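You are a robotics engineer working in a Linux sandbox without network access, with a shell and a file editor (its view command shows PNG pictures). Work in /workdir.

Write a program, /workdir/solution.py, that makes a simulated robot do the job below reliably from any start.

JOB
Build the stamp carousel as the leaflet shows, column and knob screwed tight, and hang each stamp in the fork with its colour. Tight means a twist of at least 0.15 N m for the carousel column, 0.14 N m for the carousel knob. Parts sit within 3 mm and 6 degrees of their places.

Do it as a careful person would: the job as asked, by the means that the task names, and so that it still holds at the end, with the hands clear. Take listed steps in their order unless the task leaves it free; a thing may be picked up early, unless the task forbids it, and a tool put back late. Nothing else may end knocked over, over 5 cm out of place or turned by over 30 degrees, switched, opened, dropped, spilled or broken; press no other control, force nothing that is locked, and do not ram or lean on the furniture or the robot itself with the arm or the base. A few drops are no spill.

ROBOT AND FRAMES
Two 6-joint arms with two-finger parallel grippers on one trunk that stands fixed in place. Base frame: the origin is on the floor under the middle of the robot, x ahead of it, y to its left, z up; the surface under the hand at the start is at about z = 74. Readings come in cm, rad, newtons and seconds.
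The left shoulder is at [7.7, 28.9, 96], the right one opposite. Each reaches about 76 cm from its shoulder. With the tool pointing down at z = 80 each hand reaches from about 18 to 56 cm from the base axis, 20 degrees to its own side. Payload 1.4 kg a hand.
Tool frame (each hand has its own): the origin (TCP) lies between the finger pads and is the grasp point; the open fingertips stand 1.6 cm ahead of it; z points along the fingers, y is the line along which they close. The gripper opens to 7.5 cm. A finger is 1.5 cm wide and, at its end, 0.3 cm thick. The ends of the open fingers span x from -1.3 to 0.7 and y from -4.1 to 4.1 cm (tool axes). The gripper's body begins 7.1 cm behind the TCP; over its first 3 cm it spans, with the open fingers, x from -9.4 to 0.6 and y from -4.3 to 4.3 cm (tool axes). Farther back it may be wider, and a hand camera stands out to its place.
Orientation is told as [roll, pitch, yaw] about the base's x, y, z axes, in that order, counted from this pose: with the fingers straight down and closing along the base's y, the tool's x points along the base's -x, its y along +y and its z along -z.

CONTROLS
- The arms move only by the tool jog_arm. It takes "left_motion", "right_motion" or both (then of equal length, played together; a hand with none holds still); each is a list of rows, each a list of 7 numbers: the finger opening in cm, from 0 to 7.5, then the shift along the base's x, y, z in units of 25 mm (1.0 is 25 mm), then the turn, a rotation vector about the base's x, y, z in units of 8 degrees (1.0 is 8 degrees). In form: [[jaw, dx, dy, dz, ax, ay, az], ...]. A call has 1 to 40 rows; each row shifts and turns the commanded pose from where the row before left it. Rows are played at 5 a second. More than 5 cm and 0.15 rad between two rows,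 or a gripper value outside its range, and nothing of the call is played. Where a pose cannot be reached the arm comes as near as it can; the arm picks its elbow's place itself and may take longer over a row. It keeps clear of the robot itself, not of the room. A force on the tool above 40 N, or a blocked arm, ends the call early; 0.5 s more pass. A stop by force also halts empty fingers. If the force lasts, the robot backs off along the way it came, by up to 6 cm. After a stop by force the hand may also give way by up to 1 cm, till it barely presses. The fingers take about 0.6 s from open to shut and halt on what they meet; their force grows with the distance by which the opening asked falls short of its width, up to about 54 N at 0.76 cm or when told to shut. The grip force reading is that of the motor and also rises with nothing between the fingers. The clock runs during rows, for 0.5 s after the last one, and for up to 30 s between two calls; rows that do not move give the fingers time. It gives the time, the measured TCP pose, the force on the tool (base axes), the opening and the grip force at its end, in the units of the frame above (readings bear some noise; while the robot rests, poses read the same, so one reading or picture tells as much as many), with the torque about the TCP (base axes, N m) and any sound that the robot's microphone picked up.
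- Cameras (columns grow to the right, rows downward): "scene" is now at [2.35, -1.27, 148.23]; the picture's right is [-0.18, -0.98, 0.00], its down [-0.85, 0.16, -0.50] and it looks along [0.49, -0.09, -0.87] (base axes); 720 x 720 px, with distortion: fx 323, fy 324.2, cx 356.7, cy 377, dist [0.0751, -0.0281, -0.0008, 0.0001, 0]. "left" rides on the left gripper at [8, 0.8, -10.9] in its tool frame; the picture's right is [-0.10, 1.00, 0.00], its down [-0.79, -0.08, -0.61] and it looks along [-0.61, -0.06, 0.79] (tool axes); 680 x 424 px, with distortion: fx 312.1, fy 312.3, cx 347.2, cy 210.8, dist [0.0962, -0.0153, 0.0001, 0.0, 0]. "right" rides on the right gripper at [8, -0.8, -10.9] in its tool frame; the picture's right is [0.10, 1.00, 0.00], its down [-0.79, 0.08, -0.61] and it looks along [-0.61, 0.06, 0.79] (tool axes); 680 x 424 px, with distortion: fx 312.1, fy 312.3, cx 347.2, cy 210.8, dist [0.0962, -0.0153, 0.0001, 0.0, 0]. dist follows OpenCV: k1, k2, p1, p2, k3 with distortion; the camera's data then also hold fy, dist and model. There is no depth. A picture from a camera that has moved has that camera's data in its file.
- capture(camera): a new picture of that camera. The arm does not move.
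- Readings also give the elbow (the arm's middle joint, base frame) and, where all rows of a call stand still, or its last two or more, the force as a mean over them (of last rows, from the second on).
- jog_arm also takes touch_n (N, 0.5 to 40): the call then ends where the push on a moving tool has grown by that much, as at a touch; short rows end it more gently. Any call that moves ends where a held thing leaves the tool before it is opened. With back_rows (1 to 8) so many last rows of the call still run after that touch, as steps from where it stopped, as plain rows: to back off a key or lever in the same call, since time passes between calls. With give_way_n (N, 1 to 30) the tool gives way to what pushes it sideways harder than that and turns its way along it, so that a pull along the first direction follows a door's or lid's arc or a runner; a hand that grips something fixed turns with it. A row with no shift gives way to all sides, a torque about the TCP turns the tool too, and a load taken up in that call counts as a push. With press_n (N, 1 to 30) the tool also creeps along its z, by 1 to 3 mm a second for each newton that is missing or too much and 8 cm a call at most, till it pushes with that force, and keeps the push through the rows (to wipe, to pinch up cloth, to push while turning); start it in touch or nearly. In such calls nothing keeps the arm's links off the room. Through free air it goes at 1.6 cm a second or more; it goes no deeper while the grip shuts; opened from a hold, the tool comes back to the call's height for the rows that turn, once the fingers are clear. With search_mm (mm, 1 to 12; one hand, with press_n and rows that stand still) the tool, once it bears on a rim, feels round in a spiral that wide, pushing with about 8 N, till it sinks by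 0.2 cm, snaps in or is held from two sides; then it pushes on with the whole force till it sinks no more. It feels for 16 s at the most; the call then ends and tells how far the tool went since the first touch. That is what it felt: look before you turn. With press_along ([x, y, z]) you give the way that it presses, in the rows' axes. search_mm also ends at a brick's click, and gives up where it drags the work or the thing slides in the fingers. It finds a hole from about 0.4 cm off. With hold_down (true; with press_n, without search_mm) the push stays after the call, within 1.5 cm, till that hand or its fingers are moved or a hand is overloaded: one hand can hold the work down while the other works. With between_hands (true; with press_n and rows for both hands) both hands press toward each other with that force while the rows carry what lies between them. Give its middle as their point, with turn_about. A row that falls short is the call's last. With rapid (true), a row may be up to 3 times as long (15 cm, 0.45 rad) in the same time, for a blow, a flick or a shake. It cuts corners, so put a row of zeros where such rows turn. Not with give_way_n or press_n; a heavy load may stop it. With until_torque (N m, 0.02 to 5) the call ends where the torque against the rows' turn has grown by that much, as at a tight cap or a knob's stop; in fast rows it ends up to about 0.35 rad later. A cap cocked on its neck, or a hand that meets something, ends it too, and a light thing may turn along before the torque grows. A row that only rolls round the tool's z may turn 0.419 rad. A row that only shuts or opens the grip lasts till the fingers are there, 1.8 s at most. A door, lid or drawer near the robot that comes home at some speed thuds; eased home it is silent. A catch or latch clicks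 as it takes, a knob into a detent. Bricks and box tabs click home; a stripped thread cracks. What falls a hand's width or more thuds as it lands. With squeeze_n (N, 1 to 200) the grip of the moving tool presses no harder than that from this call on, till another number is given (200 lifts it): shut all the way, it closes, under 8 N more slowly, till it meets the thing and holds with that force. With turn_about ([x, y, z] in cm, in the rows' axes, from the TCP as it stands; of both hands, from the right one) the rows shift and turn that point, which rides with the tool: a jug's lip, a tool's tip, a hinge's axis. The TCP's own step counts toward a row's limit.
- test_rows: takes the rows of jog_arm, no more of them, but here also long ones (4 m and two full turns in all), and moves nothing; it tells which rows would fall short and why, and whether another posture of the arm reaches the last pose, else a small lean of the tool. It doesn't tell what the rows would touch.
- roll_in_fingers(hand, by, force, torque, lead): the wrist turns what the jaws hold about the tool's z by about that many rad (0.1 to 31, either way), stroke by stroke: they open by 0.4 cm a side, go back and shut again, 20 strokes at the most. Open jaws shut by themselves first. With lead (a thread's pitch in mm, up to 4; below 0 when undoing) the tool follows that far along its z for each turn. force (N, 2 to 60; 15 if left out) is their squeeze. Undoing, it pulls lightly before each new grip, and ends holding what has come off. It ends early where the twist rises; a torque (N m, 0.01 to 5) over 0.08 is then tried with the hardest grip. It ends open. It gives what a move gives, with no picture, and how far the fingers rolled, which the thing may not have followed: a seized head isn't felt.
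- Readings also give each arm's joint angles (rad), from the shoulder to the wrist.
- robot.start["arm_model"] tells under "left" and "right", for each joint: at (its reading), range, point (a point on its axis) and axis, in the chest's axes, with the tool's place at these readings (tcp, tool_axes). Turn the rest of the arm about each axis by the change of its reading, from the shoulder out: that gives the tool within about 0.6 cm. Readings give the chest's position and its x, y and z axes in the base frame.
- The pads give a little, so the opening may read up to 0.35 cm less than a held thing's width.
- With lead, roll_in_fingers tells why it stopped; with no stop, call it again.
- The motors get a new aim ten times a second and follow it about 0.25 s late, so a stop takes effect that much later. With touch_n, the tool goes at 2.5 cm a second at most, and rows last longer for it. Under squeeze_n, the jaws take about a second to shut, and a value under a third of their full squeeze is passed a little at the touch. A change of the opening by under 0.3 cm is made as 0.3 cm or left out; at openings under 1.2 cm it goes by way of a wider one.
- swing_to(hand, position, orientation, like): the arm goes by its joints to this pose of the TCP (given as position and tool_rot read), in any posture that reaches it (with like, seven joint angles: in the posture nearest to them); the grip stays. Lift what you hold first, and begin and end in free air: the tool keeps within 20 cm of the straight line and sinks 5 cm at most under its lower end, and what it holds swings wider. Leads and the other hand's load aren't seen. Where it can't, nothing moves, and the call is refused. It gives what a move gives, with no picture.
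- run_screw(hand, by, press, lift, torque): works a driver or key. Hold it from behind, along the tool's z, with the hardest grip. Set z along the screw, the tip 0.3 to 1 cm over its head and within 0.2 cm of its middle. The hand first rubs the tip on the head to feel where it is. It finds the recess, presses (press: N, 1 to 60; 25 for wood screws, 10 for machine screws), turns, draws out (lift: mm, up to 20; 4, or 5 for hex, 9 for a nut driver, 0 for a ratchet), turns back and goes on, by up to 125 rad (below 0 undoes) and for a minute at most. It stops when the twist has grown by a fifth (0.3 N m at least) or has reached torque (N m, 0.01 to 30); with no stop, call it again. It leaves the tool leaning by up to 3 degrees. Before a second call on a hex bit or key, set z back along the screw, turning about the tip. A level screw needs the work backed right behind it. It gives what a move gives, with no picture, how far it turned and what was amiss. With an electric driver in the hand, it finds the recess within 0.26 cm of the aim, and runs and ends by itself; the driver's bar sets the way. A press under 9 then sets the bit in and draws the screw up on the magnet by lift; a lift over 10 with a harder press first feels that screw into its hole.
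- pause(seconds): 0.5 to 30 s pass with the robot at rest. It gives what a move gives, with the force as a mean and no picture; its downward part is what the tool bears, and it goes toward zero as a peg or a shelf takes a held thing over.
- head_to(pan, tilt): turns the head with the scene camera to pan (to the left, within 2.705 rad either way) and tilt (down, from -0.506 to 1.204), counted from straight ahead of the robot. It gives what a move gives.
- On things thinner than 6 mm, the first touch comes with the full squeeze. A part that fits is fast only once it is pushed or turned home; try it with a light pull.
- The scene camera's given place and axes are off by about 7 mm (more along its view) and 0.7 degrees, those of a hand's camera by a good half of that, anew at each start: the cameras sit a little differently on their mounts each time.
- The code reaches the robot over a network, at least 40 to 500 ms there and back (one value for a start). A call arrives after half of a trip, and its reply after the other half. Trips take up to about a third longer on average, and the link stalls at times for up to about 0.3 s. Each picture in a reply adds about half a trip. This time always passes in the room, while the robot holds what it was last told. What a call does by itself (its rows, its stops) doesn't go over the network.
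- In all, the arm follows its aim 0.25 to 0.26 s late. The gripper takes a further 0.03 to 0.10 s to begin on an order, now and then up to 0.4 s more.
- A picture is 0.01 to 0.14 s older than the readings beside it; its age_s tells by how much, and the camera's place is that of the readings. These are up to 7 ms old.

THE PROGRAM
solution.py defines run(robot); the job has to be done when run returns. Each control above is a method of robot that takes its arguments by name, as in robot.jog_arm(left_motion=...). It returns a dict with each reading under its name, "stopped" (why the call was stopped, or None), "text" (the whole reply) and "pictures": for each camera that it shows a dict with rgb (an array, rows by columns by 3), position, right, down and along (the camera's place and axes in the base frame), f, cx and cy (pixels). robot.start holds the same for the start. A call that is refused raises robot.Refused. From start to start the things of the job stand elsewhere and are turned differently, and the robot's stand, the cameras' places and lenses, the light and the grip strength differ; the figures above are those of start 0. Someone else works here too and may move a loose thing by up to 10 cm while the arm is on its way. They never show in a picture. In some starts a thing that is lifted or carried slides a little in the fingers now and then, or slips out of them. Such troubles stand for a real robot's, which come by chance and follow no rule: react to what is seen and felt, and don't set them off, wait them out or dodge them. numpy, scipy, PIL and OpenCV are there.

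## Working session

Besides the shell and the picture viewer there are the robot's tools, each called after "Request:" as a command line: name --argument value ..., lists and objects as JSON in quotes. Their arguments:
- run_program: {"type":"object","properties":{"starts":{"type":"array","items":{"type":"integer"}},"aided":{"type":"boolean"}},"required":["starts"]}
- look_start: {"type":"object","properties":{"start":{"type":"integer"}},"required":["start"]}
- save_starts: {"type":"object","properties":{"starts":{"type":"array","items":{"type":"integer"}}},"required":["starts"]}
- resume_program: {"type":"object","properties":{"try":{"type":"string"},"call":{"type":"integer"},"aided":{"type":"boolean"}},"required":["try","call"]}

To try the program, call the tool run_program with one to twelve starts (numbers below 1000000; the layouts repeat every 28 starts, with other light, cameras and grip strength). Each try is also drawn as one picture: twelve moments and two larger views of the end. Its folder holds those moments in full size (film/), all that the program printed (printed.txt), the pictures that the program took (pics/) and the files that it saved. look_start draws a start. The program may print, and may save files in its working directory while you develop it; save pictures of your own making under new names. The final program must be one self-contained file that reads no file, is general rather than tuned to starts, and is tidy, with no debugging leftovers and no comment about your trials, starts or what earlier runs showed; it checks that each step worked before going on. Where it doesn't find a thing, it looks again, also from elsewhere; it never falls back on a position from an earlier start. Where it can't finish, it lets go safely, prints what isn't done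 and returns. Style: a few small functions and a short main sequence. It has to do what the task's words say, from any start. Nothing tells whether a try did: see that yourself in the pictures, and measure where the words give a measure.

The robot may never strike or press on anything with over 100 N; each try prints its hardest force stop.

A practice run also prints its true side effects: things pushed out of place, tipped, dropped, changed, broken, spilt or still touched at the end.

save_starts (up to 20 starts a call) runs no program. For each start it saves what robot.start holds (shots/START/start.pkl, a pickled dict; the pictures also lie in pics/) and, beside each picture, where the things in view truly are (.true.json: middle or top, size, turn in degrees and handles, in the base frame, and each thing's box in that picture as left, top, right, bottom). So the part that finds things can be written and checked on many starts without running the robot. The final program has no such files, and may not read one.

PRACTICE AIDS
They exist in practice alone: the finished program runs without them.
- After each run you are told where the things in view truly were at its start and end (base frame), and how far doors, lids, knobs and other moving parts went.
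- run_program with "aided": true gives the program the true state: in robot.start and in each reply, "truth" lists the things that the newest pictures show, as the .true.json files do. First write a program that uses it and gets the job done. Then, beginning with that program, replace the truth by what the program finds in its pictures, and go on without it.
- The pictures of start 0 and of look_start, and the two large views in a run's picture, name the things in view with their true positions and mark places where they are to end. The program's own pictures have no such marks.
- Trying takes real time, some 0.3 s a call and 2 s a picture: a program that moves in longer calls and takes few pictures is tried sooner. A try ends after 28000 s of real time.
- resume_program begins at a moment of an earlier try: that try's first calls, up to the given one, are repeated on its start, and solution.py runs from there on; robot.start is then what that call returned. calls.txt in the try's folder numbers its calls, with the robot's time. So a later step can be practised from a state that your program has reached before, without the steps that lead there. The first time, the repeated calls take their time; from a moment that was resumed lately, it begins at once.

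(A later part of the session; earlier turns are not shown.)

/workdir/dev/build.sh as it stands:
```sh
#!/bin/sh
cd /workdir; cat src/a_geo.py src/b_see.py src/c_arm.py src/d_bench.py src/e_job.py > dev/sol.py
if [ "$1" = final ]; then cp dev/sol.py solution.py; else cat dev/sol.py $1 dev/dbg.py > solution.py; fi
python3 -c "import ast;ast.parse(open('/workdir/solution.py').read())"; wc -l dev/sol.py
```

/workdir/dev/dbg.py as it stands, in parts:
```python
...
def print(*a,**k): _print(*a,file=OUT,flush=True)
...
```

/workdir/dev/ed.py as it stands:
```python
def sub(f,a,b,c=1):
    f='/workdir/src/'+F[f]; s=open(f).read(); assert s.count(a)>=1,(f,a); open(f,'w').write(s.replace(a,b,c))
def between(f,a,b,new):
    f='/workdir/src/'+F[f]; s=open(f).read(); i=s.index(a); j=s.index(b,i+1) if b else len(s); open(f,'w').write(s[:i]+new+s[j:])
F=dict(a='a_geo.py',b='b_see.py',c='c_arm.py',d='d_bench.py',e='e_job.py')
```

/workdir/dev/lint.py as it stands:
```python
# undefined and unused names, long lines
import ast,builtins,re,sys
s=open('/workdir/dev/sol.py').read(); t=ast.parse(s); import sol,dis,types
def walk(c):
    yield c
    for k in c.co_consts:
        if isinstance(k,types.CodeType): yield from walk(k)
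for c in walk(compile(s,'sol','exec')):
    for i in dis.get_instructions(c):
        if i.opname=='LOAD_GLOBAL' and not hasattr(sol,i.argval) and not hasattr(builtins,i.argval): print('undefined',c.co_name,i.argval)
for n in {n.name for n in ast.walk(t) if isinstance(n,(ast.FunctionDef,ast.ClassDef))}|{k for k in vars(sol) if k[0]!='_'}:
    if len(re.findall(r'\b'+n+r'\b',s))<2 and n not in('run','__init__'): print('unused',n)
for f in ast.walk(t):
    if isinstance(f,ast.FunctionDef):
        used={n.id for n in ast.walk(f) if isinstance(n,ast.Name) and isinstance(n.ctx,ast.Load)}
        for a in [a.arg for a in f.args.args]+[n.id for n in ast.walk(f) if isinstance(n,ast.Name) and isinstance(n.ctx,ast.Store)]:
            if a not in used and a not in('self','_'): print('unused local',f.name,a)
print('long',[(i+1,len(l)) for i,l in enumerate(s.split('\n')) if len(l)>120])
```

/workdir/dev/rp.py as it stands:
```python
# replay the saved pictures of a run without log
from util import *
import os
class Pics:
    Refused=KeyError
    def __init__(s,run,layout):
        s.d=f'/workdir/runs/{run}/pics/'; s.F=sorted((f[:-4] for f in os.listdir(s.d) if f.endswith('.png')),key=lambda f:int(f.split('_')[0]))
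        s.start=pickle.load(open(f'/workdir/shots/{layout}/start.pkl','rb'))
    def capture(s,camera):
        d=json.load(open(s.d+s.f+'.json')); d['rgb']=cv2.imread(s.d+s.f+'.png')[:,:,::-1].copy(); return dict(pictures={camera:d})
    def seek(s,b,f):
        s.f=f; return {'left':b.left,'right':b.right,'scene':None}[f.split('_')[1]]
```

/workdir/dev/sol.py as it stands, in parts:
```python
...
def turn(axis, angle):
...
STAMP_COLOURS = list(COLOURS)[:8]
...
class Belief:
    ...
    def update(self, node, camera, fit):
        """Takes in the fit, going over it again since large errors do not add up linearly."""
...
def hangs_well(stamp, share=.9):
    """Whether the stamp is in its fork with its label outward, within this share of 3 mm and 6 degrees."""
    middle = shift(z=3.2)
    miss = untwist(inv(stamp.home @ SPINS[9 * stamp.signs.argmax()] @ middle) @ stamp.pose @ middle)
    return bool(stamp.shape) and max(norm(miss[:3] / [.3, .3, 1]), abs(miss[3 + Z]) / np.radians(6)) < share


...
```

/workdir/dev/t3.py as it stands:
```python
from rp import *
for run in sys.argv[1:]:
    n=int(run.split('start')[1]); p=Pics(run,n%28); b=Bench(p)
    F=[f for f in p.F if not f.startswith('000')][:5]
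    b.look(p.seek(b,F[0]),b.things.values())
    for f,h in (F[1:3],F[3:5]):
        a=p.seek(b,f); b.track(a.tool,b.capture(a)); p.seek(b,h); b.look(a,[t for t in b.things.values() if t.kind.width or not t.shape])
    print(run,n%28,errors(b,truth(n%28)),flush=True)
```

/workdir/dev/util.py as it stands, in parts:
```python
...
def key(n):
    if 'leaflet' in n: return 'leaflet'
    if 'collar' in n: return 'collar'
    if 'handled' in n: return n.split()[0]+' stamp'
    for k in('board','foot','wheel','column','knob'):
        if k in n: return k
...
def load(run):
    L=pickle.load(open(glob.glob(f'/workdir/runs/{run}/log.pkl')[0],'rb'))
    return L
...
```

```bash
cd /workdir/dev; cat f1.txt f2.txt | grep start > new.txt; cp sol.py /tmp/sol_new.py; cat ../src_032/{a_geo,b_see,c_arm,d_bench,e_job}.py > sol.py
export OMP_NUM_THREADS=1 OPENBLAS_NUM_THREADS=1
R=$(ls ../runs | grep -E '^0(27|29|30|32)_')
python t3.py $(echo $R | cut -d' ' -f1-24) > f1.txt 2>&1 &
python t3.py $(echo $R | cut -d' ' -f25-) > f2.txt 2>&1; wait; cp /tmp/sol_new.py sol.py; cat f1.txt f2.txt > old.txt; diff old.txt new.txt
```

```text
6,9c6,9
< 027_start26 26 knob:0.2/28/0
< 027_start27 27 leaflet:MISS
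< 027_start39 11 purple:0.0/0/-20
< 027_start40 12 green:76.5/90/-10
---
> 027_start26 26 
> 027_start27 27 
> 027_start39 11 purple:0.0/0/11 knob:0.2/14/0
> 027_start40 12 
16c16
< 029_start47 19 green:MISS yellow:73.1/98/-2
---
> 029_start47 19 green:MISS yellow:73.2/90/-30
19c19
< 029_start58 2 leaflet:MISS
---
> 029_start58 2 
22c22
< 029_start63 7 knob:0.6/16/0
---
> 029_start63 7 knob:0.4/19/0
25,26c25,26
< 030_start105 21 leaflet:MISS red:1.1/1/2 green:65.5/85/44
< 030_start106 22 board:6.0/0/0
---
> 030_start105 21 leaflet:MISS red:1.3/0/2 green:65.9/81/-23 teal:1.1/0/7 knob:0.3/22/0
> 030_start106 22 board:6.1/0/0 yellow:69.7/3/13
28c28
< 030_start109 25 
---
> 030_start109 25 second:0.2/11/0
32,33c32,33
< 030_start89 5 leaflet:MISS blue:59.4/75/-29
< 030_start92 8 
---
> 030_start89 5 leaflet:MISS blue:59.5/78/28
> 030_start92 8 board:MISS blue:0.6/-14/-3
35,39c35,39
< 030_start95 11 knob:0.4/40/0
< 030_start97 13 
< 032_start113 1 teal:0.6/0/-26
< 032_start114 2 board:MISS red:MISS green:1.0/0/-1 blue:0.4/-13/14 second:1.0/68/0
< 032_start116 4 red:0.2/0/-33
---
> 030_start95 11 knob:0.3/35/0
> 030_start97 13 pink:1.2/7/28
> 032_start113 1 teal:0.6/0/-27
> 032_start114 2 board:MISS red:MISS blue:0.4/-13/-4 second:1.0/68/0
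> 032_start116 4 
44,46c44,46
< 032_start124 12 leaflet:MISS green:76.5/85/-7
< 032_start126 14 
< 032_start131 19 green:MISS yellow:72.2/30/-21
---
> 032_start124 12 leaflet:MISS green:0.6/-1/-30
> 032_start126 14 knob:0.8/45/0
> 032_start131 19 green:MISS yellow:72.2/30/-33
```

```bash
cd /workdir; sed -n 135,600p src/e_job.py
```

```text
        raise Setback("it has moved")
    arm.settle(thing.pose @ plan.grasp, .18)
    take(arm, thing)
    return plan


def fits_gap(arm, thing):
    return -.45 < arm.gap - thing.kind.width < (.6 if "stamp" in thing.name else .25)


def check_hold(bench, arm, thing):
    """Sees how the thing sits in the fingers, in which it may have slid; gives all that was seen."""
    if arm.gap < SHUT:
        raise Setback("it has slipped out of the fingers")
    thing.loosen(SLIDE)
    seen = bench.look(arm)
    if thing not in seen and thing.shown > .25 or not fits_gap(arm, thing):
        drop, swing = grid(np.arange(0, 1.6 if fits_gap(arm, thing) else 6, .5), np.arange(-.75, .8, .25)).T
        bench.refind(thing, arm, shift(z=-drop) @ arm.tool.pose @ turn(Y, swing) @ thing.local, 3 * SLIDE,
                     .62 if fits_gap(arm, thing) else .3)
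    return seen


def take(arm, thing, squeeze=200):
    """Shuts the fingers, which draw the thing's axis into the plane between them."""
    arm.grip(0, squeeze)
    thing.left_at = thing.pose
    if not fits_gap(arm, thing):
        thing.record = 0.
        raise Setback("the fingers missed it")
    held = inv(arm.tool.pose) @ thing.pose
    held = shift(z=1) @ twist(np.r_[0, 0, 0, np.cross(held[:3, Z], unit(held[:3, Z] * [1, 0, 1]))]) @ shift(z=-1) @ held
    thing.put(arm.tool, arm.tool.pose @ shift(y=-held[Y, 3]) @ held, (.1, .03, .08, .01, .02, .03))


def best_way(arm, thing, goal):
    """The goal's way and spin that suit the grasp as it is."""
    around = Surroundings(arm, opening_for(thing), .15 if thing.cramped else .4)
    cost = way_costs(around, goal, SPINS[None] @ inv(thing.local))[:, 0] + goal.tolls
    if cost.min() == np.inf:
        raise Setback("it sits badly in the fingers")
    way, spin = divmod(cost.argmin(), len(SPINS))
    return goal.ways[way] @ SPINS[spin]


def release(arm, opening):
    arm.bear(0)
    arm.grip(opening)
    arm.straight(arm.tool.pose @ BACK)


def let_go(arm, thing, support, pose, spread):
    thing.put(support, pose, spread)
    release(arm, opening_for(thing))


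def set_down(bench, arm, thing, place):
    travel(arm, arm.solve(shift(z=2.5) @ place @ inv(thing.local)))
    check_hold(bench, arm, thing)
    arm.straight(*shift(z=[1, -.4]) @ place @ inv(thing.local), pace=.5)
    let_go(arm, thing, None, settled(thing, place), (.4, .4, .02, .003, .003, .1))
    thing.cramped = False
    bench.look(arm, [thing])


def fetch(bench, thing, goal):
    """Gives the arm that has lifted the thing with a grasp that suits the goal."""
    for _ in range(4):
        plan = grab(bench, thing, goal)
        plan.arm.load = thing.kind.weight
        plan.arm.straight(shift(z=3) @ plan.arm.tool.pose)
        check_hold(bench, plan.arm, thing)
        if plan.goal is goal:
            thing.cramped = False
            return plan.arm
        set_down(bench, plan.arm, thing, *best_way(plan.arm, thing, plan.goal))
    raise Setback("no grasp suits its place")


def move(bench, thing, goal):
    arm = fetch(bench, thing, goal)
    set_down(bench, arm, thing, *best_way(arm, thing, goal))


def set_foot(bench, foot):
    """Brings the foot to where both hands can work on it from above."""
    spot = bench.free_spot(foot, (33, -6), 0)
    if norm((foot.pose - spot)[:3, 3]) > 3:
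        move(bench, foot, Goal(spot[None, None]))


def make_room(bench, thing):
    """Moves the nearest loose stamp that can be taken away from the thing."""
    def distance(other):
        return norm(apply(other.pose, [other.pivot]) - apply(thing.pose, [thing.pivot]))

    for stamp in sorted(bench.stamps, key=distance):
        if stamp.shape and not stamp.parent and stamp is not thing and distance(stamp) < 14:
            with suppress(HemmedIn):
                return move(bench, stamp, Goal(bench.free_spot(stamp, thing.pose[:2, 3], 25)[None, None]))
    return None


# ---------------------------------------------------------------- putting together

NUDGE = np.array([.1, .1, 0, 0, 0, 0])  # how far the foot may have slid on the table
PLAY = (.03, .03, .15, .01, .01, .1)  # how loosely a part sits on its base
THREADS = {"column": .5, "knob": .7}  # how far over its place a screwed part takes the thread
DRAG = 0.14  # the most N m that the wrist's friction shows on a free stroke
RISE = 1.3  # how far over the wheel a stamp's head is kept on its way along the fork
SWING = (.02, .02, 0, .02, .02, .08)  # how far the wheel may have rocked and turned unnoticed


def offset(part):
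    """How far the part is from its place."""
    return (inv(part.home) @ part.pose)[:3, 3]


def entry(part):
    """How far over its place the part meets the top of its base."""
    return (STUD if part.kind.base == "foot" else COLUMN) - part.kind.place[Z, 3]


def over(part, height, x=0., y=0.):
    """The tool pose that holds the part so high over its place."""
    return part.home @ shift(x, y, height) @ upright(inv(part.home) @ part.pose) @ inv(part.local)


def watch(bench, arm):
    """Brings the idle hand's camera to where it sees the carousel from the side."""
    sides = turn(Z, -arm.sign * np.radians(np.arange(50, 115, 10)))
    poses = shift(*bench.things["foot"].pose[:2, 3], TABLE + 17) @ sides @ shift(-20) @ turn(Y, -np.radians(42)) @ DOWN
    arm.grip(WIDE)
    costs = Surroundings(arm).rate(poses)
    if costs.min() < np.inf:
        travel(arm, arm.solve(poses[costs.argmin()]))


def line_up(bench, arm, part):
    """Holds the part right over its base, as both hands' cameras see it."""
    bench.things["foot"].loosen(NUDGE)
    for attempt in range(4):
        seen = check_hold(bench, arm, part) | bench.look(bench.other(arm))
        if part.base not in seen or norm(offset(part)[:2]) > 3:
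            raise Setback(f"the {part.base.name} isn't where it was")
        if attempt and norm(offset(part)[:2]) < .12:
            break
        arm.settle(over(part, entry(part) + .6), .1)


def swivel(arm, axis, start, way, angle=4.4):
    """Turns the tool from the start about the axis, clockwise or back, by the angle or as far as the wrist goes."""
    path = arm.solve(axis @ turn(Z, -way * np.arange(0, angle, .05)) @ inv(axis) @ start)
    arm.drive(path[:max(1, np.cumprod(way * path[:, 5] < 1.9).sum())])


def stroke(arm, part, press):
    arm.load = -press
    swivel(arm, part.home, over(part, offset(part)[Z]), 1, 1.4)


def holds_fast(arm, part):
    """Tries the part in the hand with a light pull."""
    start, arm.load = arm.tool.pose, part.kind.weight
    arm.straight(shift(z=1.2) @ start, pace=.5)
    arm.bear(arm.load)
    return arm.tool.pose[Z, 3] < start[Z, 3] + .7


def takes_thread(arm, part):
    stroke(arm, part, 3)
    if holds_fast(arm, part):
        return True
    swivel(arm, part.home, arm.tool.pose, -1)
    return False


def goes_down(arm, part, height, radius):
    """Lowers the part along the axis; with a radius, it feels round for the way with a light push."""
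    arm.straight(over(part, height - .4), pace=.3)
    if radius:
        ring = np.arange(0, 8 * np.pi, .4)
        x, y = radius * np.sin(ring / 8) * [np.cos(ring), np.sin(ring)]
        arm.drive(arm.solve(over(part, offset(part)[Z] - .35, x, y)), .3)
        arm.straight(over(part, height - .4), pace=.3)
    return offset(part)[Z] < height + .3


def sink(arm, part, height):
    if not any(goes_down(arm, part, height, radius) and (part.name not in THREADS or takes_thread(arm, part))
               for radius in (0, .45, .7, .9)):
        raise Setback("it doesn't go on")


def bring(bench, part):
    """Gives the arm that holds the part, lined up over its base or still on it from an earlier attempt."""
    goal = Goal((part.home @ shift(z=[entry(part) + 2, 0]))[None], lean=0 if part.name in THREADS else np.pi)
    if part.parent:
        arm = grab(bench, part, goal).arm
        watch(bench, bench.other(arm))
        return arm
    arm = fetch(bench, part, goal)
    waiting = best_way(arm, part, goal)[0]
    travel(arm, arm.solve(waiting @ inv(part.local)))
    if part.name in THREADS:
        swivel(arm, waiting, arm.tool.pose, -1)
    watch(bench, bench.other(arm))
    line_up(bench, arm, part)
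    return arm


def leave_in_place(bench, arm, part):
    let_go(arm, part, part.base, over(part, 0) @ part.local, PLAY)
    bench.things["foot"].loosen(NUDGE)
    if part not in bench.look(bench.other(arm)) | bench.look(arm) or norm(offset(part)) > .25:
        raise Setback("it isn't in its place")


def slip_on(bench, part):
    """Lowers the part past the column's thread and the step below it, and on to its place."""
    arm = bring(bench, part)
    for height in (entry(part) - .7, entry(part) - (COLUMN - SPINDLE) - .7, 0):
        if not height or offset(part)[Z] > height > 0:
            sink(arm, part, height)
    leave_in_place(bench, arm, part)


def grip_anew(bench, arm, part, depth, squeeze):
    """Lets go of the part on its thread, turns the wrist back and grips it again."""
    start = over(part, offset(part)[Z])
    arm.bear(0)
    arm.grip(opening_for(part))
    part.put(part.base, start @ part.local, PLAY)
    swivel(arm, part.home, start, -1)
    bench.things["foot"].loosen(NUDGE)
    bench.look(arm)
    bench.look(bench.other(arm))
    hand = inv(part.pose) @ arm.tool.pose
    arm.settle(part.pose @ shift(*depth * UP - hand[:3, 3]) @ hand, .2)
    take(arm, part, squeeze)


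def screw_on(bench, part):
    """Turns the part down stroke by stroke, till the fingers slip on it, which they do before the thread takes harm."""
    started = part.parent
    arm = bring(bench, part)
    if not started:
        sink(arm, part, THREADS[part.name])
    depth, squeeze, resistance = inv(part.local)[Z, 3], 23, 0
    arm.grip(0, squeeze)
    for _ in range(45):
        stroke(arm, part, 5)
        if arm.gap < SHUT:
            raise Setback("it has slipped out of the fingers")
        if arm.torque > DRAG:
            squeeze, resistance = squeeze + 4, resistance + arm.torque - .1
        if resistance > .22:
            return leave_in_place(bench, arm, part)
        if arm.q[5] > 1.6 or arm.torque > DRAG:
            grip_anew(bench, arm, part, depth, squeeze)
    raise Setback("it doesn't get tight")


def mount_column(bench, column):
    """Screws the column on, after bringing back the foot if that has been moved."""
    if not column.parent:
        set_foot(bench, column.base)
    screw_on(bench, column)


def fork_for(stamp, radius, rise):
    return stamp.home @ shift(np.subtract(radius, FORK), 0, rise)


def hangs_well(stamp, share=.9):
    """Whether the stamp is in its fork with its label outward, within this share of 3 mm and 6 degrees."""
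    middle = shift(z=3.2)
    miss = untwist(inv(stamp.home @ SPINS[9 * stamp.signs.argmax()] @ middle) @ stamp.pose @ middle)
    return bool(stamp.shape) and max(norm(miss[:3] / [.3, .3, 1]), abs(miss[3 + Z]) / np.radians(6)) < share


def levelled(part, height):
    """The pose that a part comes to on its base, so high over its place, when the fingers no longer tilt it."""
    x, y, _ = apply(inv(part.home) @ part.pose, [part.kind.floor * UP])[0]
    return over(part, height, x, y) @ part.local


def in_fork(stamp):
    return norm((levelled(stamp, offset(stamp)[Z]) - stamp.home)[:3, 3] * [1, 1, .3]) < 1.1


def check_fork(bench, arm, stamp):
    """Sees the held stamp and the wheel, with the head's camera and the other hand's if its own doesn't show both."""
    wheel, idle = stamp.base, bench.other(arm)
    wheel.loosen(SWING)
    if wheel not in check_hold(bench, arm, stamp) and wheel not in bench.look(None):
        watch(bench, idle)
        if wheel not in bench.look(idle):
            raise Setback("the wheel isn't as it was")


def check_spin(bench, arm, stamp):
    """Sees whether the held or hanging stamp has turned far about its axis."""
    bench.refind(stamp, arm, stamp.pose @ turn(Z, np.arange(-.7, .8, .14)), (.1, .03, .1, .03, .03, .05))


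def label_views(arm, stamp, poses):
    """A cost for each tool pose, which is the lower the more of the stamp's likely sides its camera sees."""
    around = Surroundings(arm, WIDE)
    return around.rate(poses) - 60 * sum(odds * plainness((inv(side) @ poses @ arm.camera.local)[:, :3, 3])
                                         * ~around.hidden(stamp, side[:3, 3], poses)
                                         for odds, side in zip(stamp.label_odds, stamp.pose @ SIDES))


def find_label(bench, stamp):
    """Looks at the stamp from other sides till it is clear which one bears the label."""
    poses = (shift(*apply(stamp.pose, [UP])[0]) @ SPINS[::2] @ turn(Y, LEANS[12:-12:3, None]) @ DOWN
             @ shift(z=[[[-9]], [[-20]], [[-33]]])).reshape(-1, 4, 4)
    tried = np.zeros((2, len(poses)))
    for _ in range(3):
        if stamp.label_odds.max() > .95:
            break
        costs = tried + [label_views(arm, stamp, poses) for arm in bench.arms]
        side, view = divmod(costs.argmin(), len(poses))
        if costs.min() > 0:
            break
        tried[side, view], arm = np.inf, bench.arms[side]
        bench.park(bench.other(arm))
        arm.jaw = WIDE
        travel(arm, arm.solve(poses[view]))
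        bench.look(arm)


def slide_in(bench, arm, stamp, spin):
    """Slides the stamp's neck into its fork and lowers its head on to the prongs; tells whether it got there."""
    def held_at(radius, rise):
        return fork_for(stamp, radius, rise) @ spin @ inv(stamp.local)

    travel(arm, arm.solve(held_at(MOUTH + 2.3, RISE)))
    check_fork(bench, arm, stamp)
    if stamp.shown > PLAINLY:
        check_spin(bench, arm, stamp)
    arm.straight(held_at(MOUTH + 1.2, RISE))
    arm.settle(held_at(MOUTH + 1.2, RISE), .2)
    arm.straight(held_at(FORK, RISE), pace=.5)
    check_fork(bench, arm, stamp)
    for _ in range(3):
        if not in_fork(stamp) or hangs_well(stamp, .6):
            break
        arm.settle(held_at(FORK, .25), .1)
        check_fork(bench, arm, stamp)
    return in_fork(stamp)


def slide_out(arm, stamp):
    """Lifts the stamp off the prongs and draws it out of its fork."""
    lifted = shift(z=RISE - offset(stamp)[Z]) @ arm.tool.pose
    arm.straight(lifted, shift(*stamp.home[:3, X] * (MOUTH + 2.3 - FORK - offset(stamp)[X])) @ lifted, pace=.4)


def hang(bench, stamp):
    """Hangs the stamp with its label outward; one that hangs amiss is taken out first."""
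    def goal():
        return Goal(fork_for(stamp, [MOUTH + 2.3, FORK], [RISE, .8])[None],
                    SQUARE + 100 * (stamp.label_odds.max() - stamp.label_odds).repeat(9))

    find_label(bench, stamp)
    if hangs_well(stamp, .8):
        return
    arm = grab(bench, stamp, goal()).arm if stamp.parent else fetch(bench, stamp, goal())
    for _ in range(3):
        if norm(offset(stamp)) < 3.5:
            slide_out(arm, stamp)
            check_fork(bench, arm, stamp)
        if slide_in(bench, arm, stamp, inv(goal().ways[0, 0]) @ best_way(arm, stamp, goal())[0]):
            break
    else:
        slide_out(arm, stamp)
        raise Setback("it doesn't go into its fork")
    let_go(arm, stamp, stamp.base, levelled(stamp, 0), (.2, .2, .05, .02, .02, .04))
    stamp.base.loosen(SWING)
    seen = bench.look(arm)
    bench.park(arm)
    if stamp not in seen | bench.look(None) or not hangs_well(stamp):
        raise Setback("it isn't in its place")


# ---------------------------------------------------------------- the job

def supported(arm, thing):
    """Whether its base would keep the held thing if it were let go here."""
    if not thing.kind.base or "stamp" in thing.name:
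        return thing.kind.base and in_fork(thing)
    x, y, z = offset(thing) - entry(thing) * UP
    return np.hypot(x, y) < .8 and (z < -.4 or thing.name in THREADS and z < .4 and holds_fast(arm, thing))


def put_away(bench, arm, thing):
    """Leaves the held thing on what it has been put on, or else sets it on the table, upright if that can be done."""
    check_hold(bench, arm, thing)
    if supported(arm, thing):
        return let_go(arm, thing, thing.base, levelled(thing, .3), LOOSE)
    if beneath(thing, thing.pose)[Z, 3] < TABLE + 1:
        return let_go(arm, thing, None, settled(thing, thing.pose), LOOSE)
    with suppress(Setback):
        bench.park(bench.other(arm))
        arm.straight(shift(z=1.5) @ arm.tool.pose)
    try:
        place, = best_way(arm, thing, stops(bench, thing, [EYE]))
    except Setback:
        place, = best_way(arm, thing, stops(bench, thing, leaning(thing, thing.pose)))
    return set_down(bench, arm, thing, place)


def free_hands(bench):
    for arm, thing in bench.loads():
        if arm.gap > SHUT:
            put_away(bench, arm, thing)
        else:
            thing.forget()
    for arm in bench.arms:
        if arm.jaw == 0:
            release(arm, 5)


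def take_stock(bench):
    free_hands(bench)
    for arm in bench.arms:
        bench.park(arm)
    wheel = bench.things["wheel"]
    if wheel not in bench.look(None, [thing for thing in bench.things.values() if not thing.shape]) and wheel.parent:
        bench.things["foot"].loosen(10 * NUDGE)
        if wheel not in bench.look(None):
            bench.refind(wheel, None, wheel.pose @ wheel.kind.rests, (.1, .1, .1, .02, .02, .1))


def persist(bench, step, thing, attempts):
    """Tells whether the step has worked within so many attempts."""
    for attempt in range(attempts):
        try:
            take_stock(bench)
            if not bench.things["foot"].shape:
                bench.hunt(bench.things["foot"])
            if not thing.shape or attempt and not thing.parent:
                bench.hunt(thing)
            if thing.cramped:
                make_room(bench, thing)
            step(bench, thing)
            return True
        except (Setback, bench.robot.Refused) as setback:
            print(f"Setback with the {thing.name}: {setback}")
            thing.cramped = isinstance(setback, HemmedIn) and not thing.parent
    return False


def inspect(bench, arm, stamps):
    """Sees from the side how the stamps hang; gives all that was seen."""
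    watch(bench, arm)
    for stamp in stamps:
        stamp.loosen((.1, .1, .02, .01, .01, 0))
    bench.look(arm)
    for stamp in stamps:
        if stamp.shown > PLAINLY:
            check_spin(bench, arm, stamp)
            stamp.loosen((.05, .05, 0, 0, 0, .1))
    return bench.look(arm)
```

```bash
cd /workdir; sed -n 600,700p src/e_job.py; cat dev/fin.py; cat dev/hg.py; ls runs/032_start114
```

```text
    return bench.look(arm)


def unhung(bench):
    """Looks at the carousel from both sides and from above; gives the stamps that don't hang in their forks."""
    hung, seen = [stamp for stamp in bench.stamps if stamp.parent is stamp.base], set()
    for arm in bench.arms if hung else ():
        with suppress(Setback):
            take_stock(bench)
            seen |= bench.look(None)
            seen |= inspect(bench, arm, hung)
    for stamp in set(hung) - seen:
        stamp.forget()
    return [stamp for stamp in bench.stamps if stamp.held or not hangs_well(stamp)]


def withdraw(bench):
    """Leaves both hands empty and clear of the work; what can't be put away is lowered where it is."""
    for _ in range(3):
        with suppress(Setback):
            take_stock(bench)
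            return
    for arm, thing in bench.loads():
        with suppress(Setback):
            arm.straight(shift(z=TABLE - beneath(thing, thing.pose)[Z, 3]) @ arm.tool.pose, pace=.5)
        with suppress(Setback):
            release(arm, 5)


ASSEMBLY = {"foot": set_foot, "column": mount_column, "first collar": slip_on, "wheel": slip_on,
            "second collar": slip_on, "knob": screw_on}


def run(robot):
    bench = Bench(robot)
    with suppress(Setback):
        bench.survey()
    undone = list(ASSEMBLY)
    while undone and persist(bench, ASSEMBLY[undone[0]], bench.things[undone[0]], 10):
        undone.pop(0)
    stamps = unhung(bench)
    for _ in range(0 if undone else 4):
        for stamp in stamps:
            persist(bench, hang, stamp, 2)
        stamps = stamps and unhung(bench)
    withdraw(bench)
    undone += [stamp.name for stamp in stamps]
    print("Not in place: " + ", ".join(undone) if undone else "The carousel is built and all stamps hang.")
# fin.py run... : the last known truth of each stamp against its place (radius, label angle) and the program's last word
from util import *
for run in sys.argv[1:]:
    L=load(run); T={}
    for e in L: T.update({key(t['name']):t for t in e['reply'].get('truth',[]) if e['name']=='capture'})
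    w=T['wheel']; o=[]
    for k,c in enumerate(STAMP_COLOURS):
        t=T[c+' stamp']; p=turn(Z,-np.radians(w['yaw']+45*k))@[*np.subtract(t['centre'],w['centre']),1]; s=(t['yaw']-90-w['yaw']-45*k+180)%360-180
        o.append('%.1f/%d%s'%(p[0],s,'!'*int(norm(p[:3]-[6.6,0,-2.2])>.3 or abs(s)>6)))
    print(run[4:],*o,[l.strip()[:60] for l in open(f'../runs/{run}/say.txt') if l.startswith('Not in')])
# hg.py run colour from to : the stamp against its fork, true and believed, call by call
from util import *
L=load(sys.argv[1]); c=sys.argv[2]; k=STAMP_COLOURS.index(c); w=None; last=''
for i in range(int(sys.argv[3]),int(sys.argv[4])):
    e=L[i]; r=e['reply']; T={key(t['name']):t for t in r.get('truth',[])}; w=T.get('wheel',w); t=T.get(c+' stamp'); s=''
    if t and w and e['name']=='capture':
        p=(turn(Z,-np.radians(w['yaw']+45*k))@[*np.subtract(t['centre'],w['centre']),1]); s='true %.2f %.2f %.2f s%d t%d w%d/t%d'%(*p[:3],(t['yaw']-w['yaw']-45*k+45)%90-45,t['tilt'],w['yaw'],w['tilt'])
    if 'est' in e and c+' stamp' in e['est']['things']:
        W=e['est']['things']['wheel'][0]@turn(Z,k*np.pi/4); P=inv(W)@e['est']['things'][c+' stamp'][0]
        s+=' | est %.2f %.2f %.2f t%.0f s%.0f'%(*(P@[0,0,3.2,1])[:3]-[0,0,1.1],np.degrees(tilt(P)),(np.degrees(np.arctan2(P[1,0],P[0,0]))+45)%90-45)+' '+' '.join('%s:%.2f/%.1f'%(f[0][:3],*f[1:]) for f in e['est']['fits'] if f[0] in(c,'wheel'))
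        cam=e['args']['camera']
        if cam!='scene':
            H=inv(W)@e['est']['arms'][cam][1]; s+=' z%s y%s'%(H[:3,2].round(1),H[:3,1].round(1))
        print(i,cam[0],s)
    elif 'left_position' in r and len(sys.argv)>5:
        sd='left' if 'left_motion' in e['args'] else 'right'
        print(i,'  ',sd[0],len(e['args'].get(sd+'_motion',[])),'%.2f,%.2f,%.2f'%tuple(r[sd+'_position']),'g%.1f'%r[sd+'_finger_gap'],np.degrees(r[sd+'_joint angles']).round().astype(int))
calls.txt
film
film.png
pics
printed.txt
solution.py
```

```bash
cd /workdir/dev; python fin.py $(ls ../runs | grep -E '^030_')
```

```text
start105 6.5/-1 6.5/8! 6.6/-1 6.5/0 6.7/-1 6.6/-1 6.7/1 6.4/0 []
start106 6.5/0 6.7/1 6.6/-1 6.7/0 6.5/1 6.5/-1 6.5/0 6.7/1 []
start108 6.4/2 6.6/0 6.5/1 6.7/0 6.6/0 6.7/1 6.5/0 6.6/1 []
start109 6.7/-1 6.6/2 6.6/2 6.5/0 6.6/3 6.6/0 6.5/4 6.5/2 []
start111 6.5/0 6.6/2 6.4/2 6.7/2 6.6/0 6.6/0 6.4/0 6.6/1 []
start84 6.5/-1 6.6/-2 6.6/-1 6.7/1 6.6/1 6.7/1 6.5/-1 6.7/1 []
start87 6.5/1 6.8/1 6.6/0 6.6/0 6.7/2 6.4/2 6.5/2 6.4/0 []
start89 6.6/2 6.6/1 6.5/1 6.6/1 6.6/0 6.4/1 6.6/2 6.5/0 []
start92 6.7/3 6.6/0 6.5/0 6.6/-32! 6.5/0 6.5/1 6.4/-1 6.7/0 []
start93 6.7/1 6.6/1 6.4/-2 6.7/1 6.7/0 6.6/-1 6.7/1 6.8/2 []
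start95 -25.9/2! 25.9/-102! -0.7/-147! 2.8/-63! 42.8/123! -11.7/-32! -27.9/33! -8.7/14! ['Not in place: red stamp, teal stamp, orange stamp, blue stam']
start97 6.8/-2 6.6/-1 6.6/-1 6.6/0 6.4/-2 6.5/2 6.5/0 6.6/-1 []
```

```bash
cd /workdir/dev; cat > t4.py <<'E'
from util import *
R=[]
for run in sys.argv[1:]:
    L=load(run); T={}
    for e in L: T.update({key(t['name']):t for t in e['reply'].get('truth',[]) if e['name']=='capture'})
    E=[e for e in L if 'est' in e][-1]['est']; w=T['wheel']
    for k,c in enumerate(STAMP_COLOURS):
        t=T[c+' stamp']; p=turn(Z,-np.radians(w['yaw']+45*k))@[*np.subtract(t['centre'],w['centre']),1]; s=(t['yaw']-w['yaw']-45*k+45)%90-45
        if abs(p[0]-6.6)>1 or c+' stamp' not in E['things']: continue
        P=inv(E['things']['wheel'][0]@turn(Z,k*np.pi/4))@E['things'][c+' stamp'][0]; q=P@[0,0,3.2,1]
        R.append([p[0]-6.6,p[1],s,q[0]-6.6,q[1],(np.degrees(np.arctan2(P[1,0],P[0,0]))+45)%90-45])
R=np.array(R); R=R[abs(R[:,2])<7]
print(len(R)); print('true',R[:,:3].mean(0),R[:,:3].std(0)); print('est',R[:,3:].mean(0),R[:,3:].std(0)); D=R[:,3:]-R[:,:3]; print('err',D.mean(0),D.std(0))
sh=np.maximum(np.hypot(R[:,3],R[:,4])/.3,abs(R[:,5])/6); st=np.maximum(np.hypot(R[:,0],R[:,1])/.3,abs(R[:,2])/6)
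o=np.argsort(-sh)[:14]; print(np.c_[sh,st][o].T); o=np.argsort(-st)[:14]; print(np.c_[sh,st][o].T)
E
python t4.py $(ls ../runs | grep -E '^030_')
```

```text
86
true [-0.02  0.03  0.44] [0.1  0.08 1.22]
est [-0.    0.01  0.18] [0.09 0.05 1.58]
err [ 0.02 -0.02 -0.26] [0.04 0.05 1.28]
[[0.84 0.76 0.75 0.74 0.71 0.71 0.62 0.59 0.56 0.55 0.54 0.54 0.52 0.5 ]
 [0.82 0.71 0.67 0.88 0.66 0.33 0.65 0.4  0.33 0.6  0.5  0.54 0.56 0.75]]
[[0.74 0.45 0.84 0.5  0.76 0.37 0.75 0.5  0.71 0.62 0.26 0.47 0.36 0.55]
 [0.88 0.83 0.82 0.75 0.71 0.69 0.67 0.66 0.66 0.65 0.63 0.62 0.62 0.6 ]]
```

```bash
cd /workdir/dev; PYTHONPATH=. python - <<'E'
from ed import *
sub('e','def hangs_well(stamp, share=.9):','def hangs_well(stamp, share=.8):')
sub('e','if hangs_well(stamp, .8):','if hangs_well(stamp, .7):')
E
./build.sh final; python lint.py; cd ..; diff -r src src_032; cmp dev/sol.py solution.py; cp -r src src_033
```

```text
1785 dev/sol.py
long []
diff -r src/d_bench.py src_032/d_bench.py
68,69c68,69
<         reach, overhang = norm(skin[:, :2], axis=1).max(), 0.5 + 0.3 * thing.pivot[Z] * standing
<         if ends.min() < 0.6 and ends.max() > -reach - overhang:  # it may lean on the board's edge
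---
>         reach = norm(skin[:, :2], axis=1).max()
>         if ends.min() < 0.6 and ends.max() > -reach - 0.5:  # it may lean on the board's edge
diff -r src/e_job.py src_032/e_job.py
409c409
< def hangs_well(stamp, share=.8):
---
> def hangs_well(stamp, share=.9):
502c502
<     if hangs_well(stamp, .7):
---
>     if hangs_well(stamp, .8):
```

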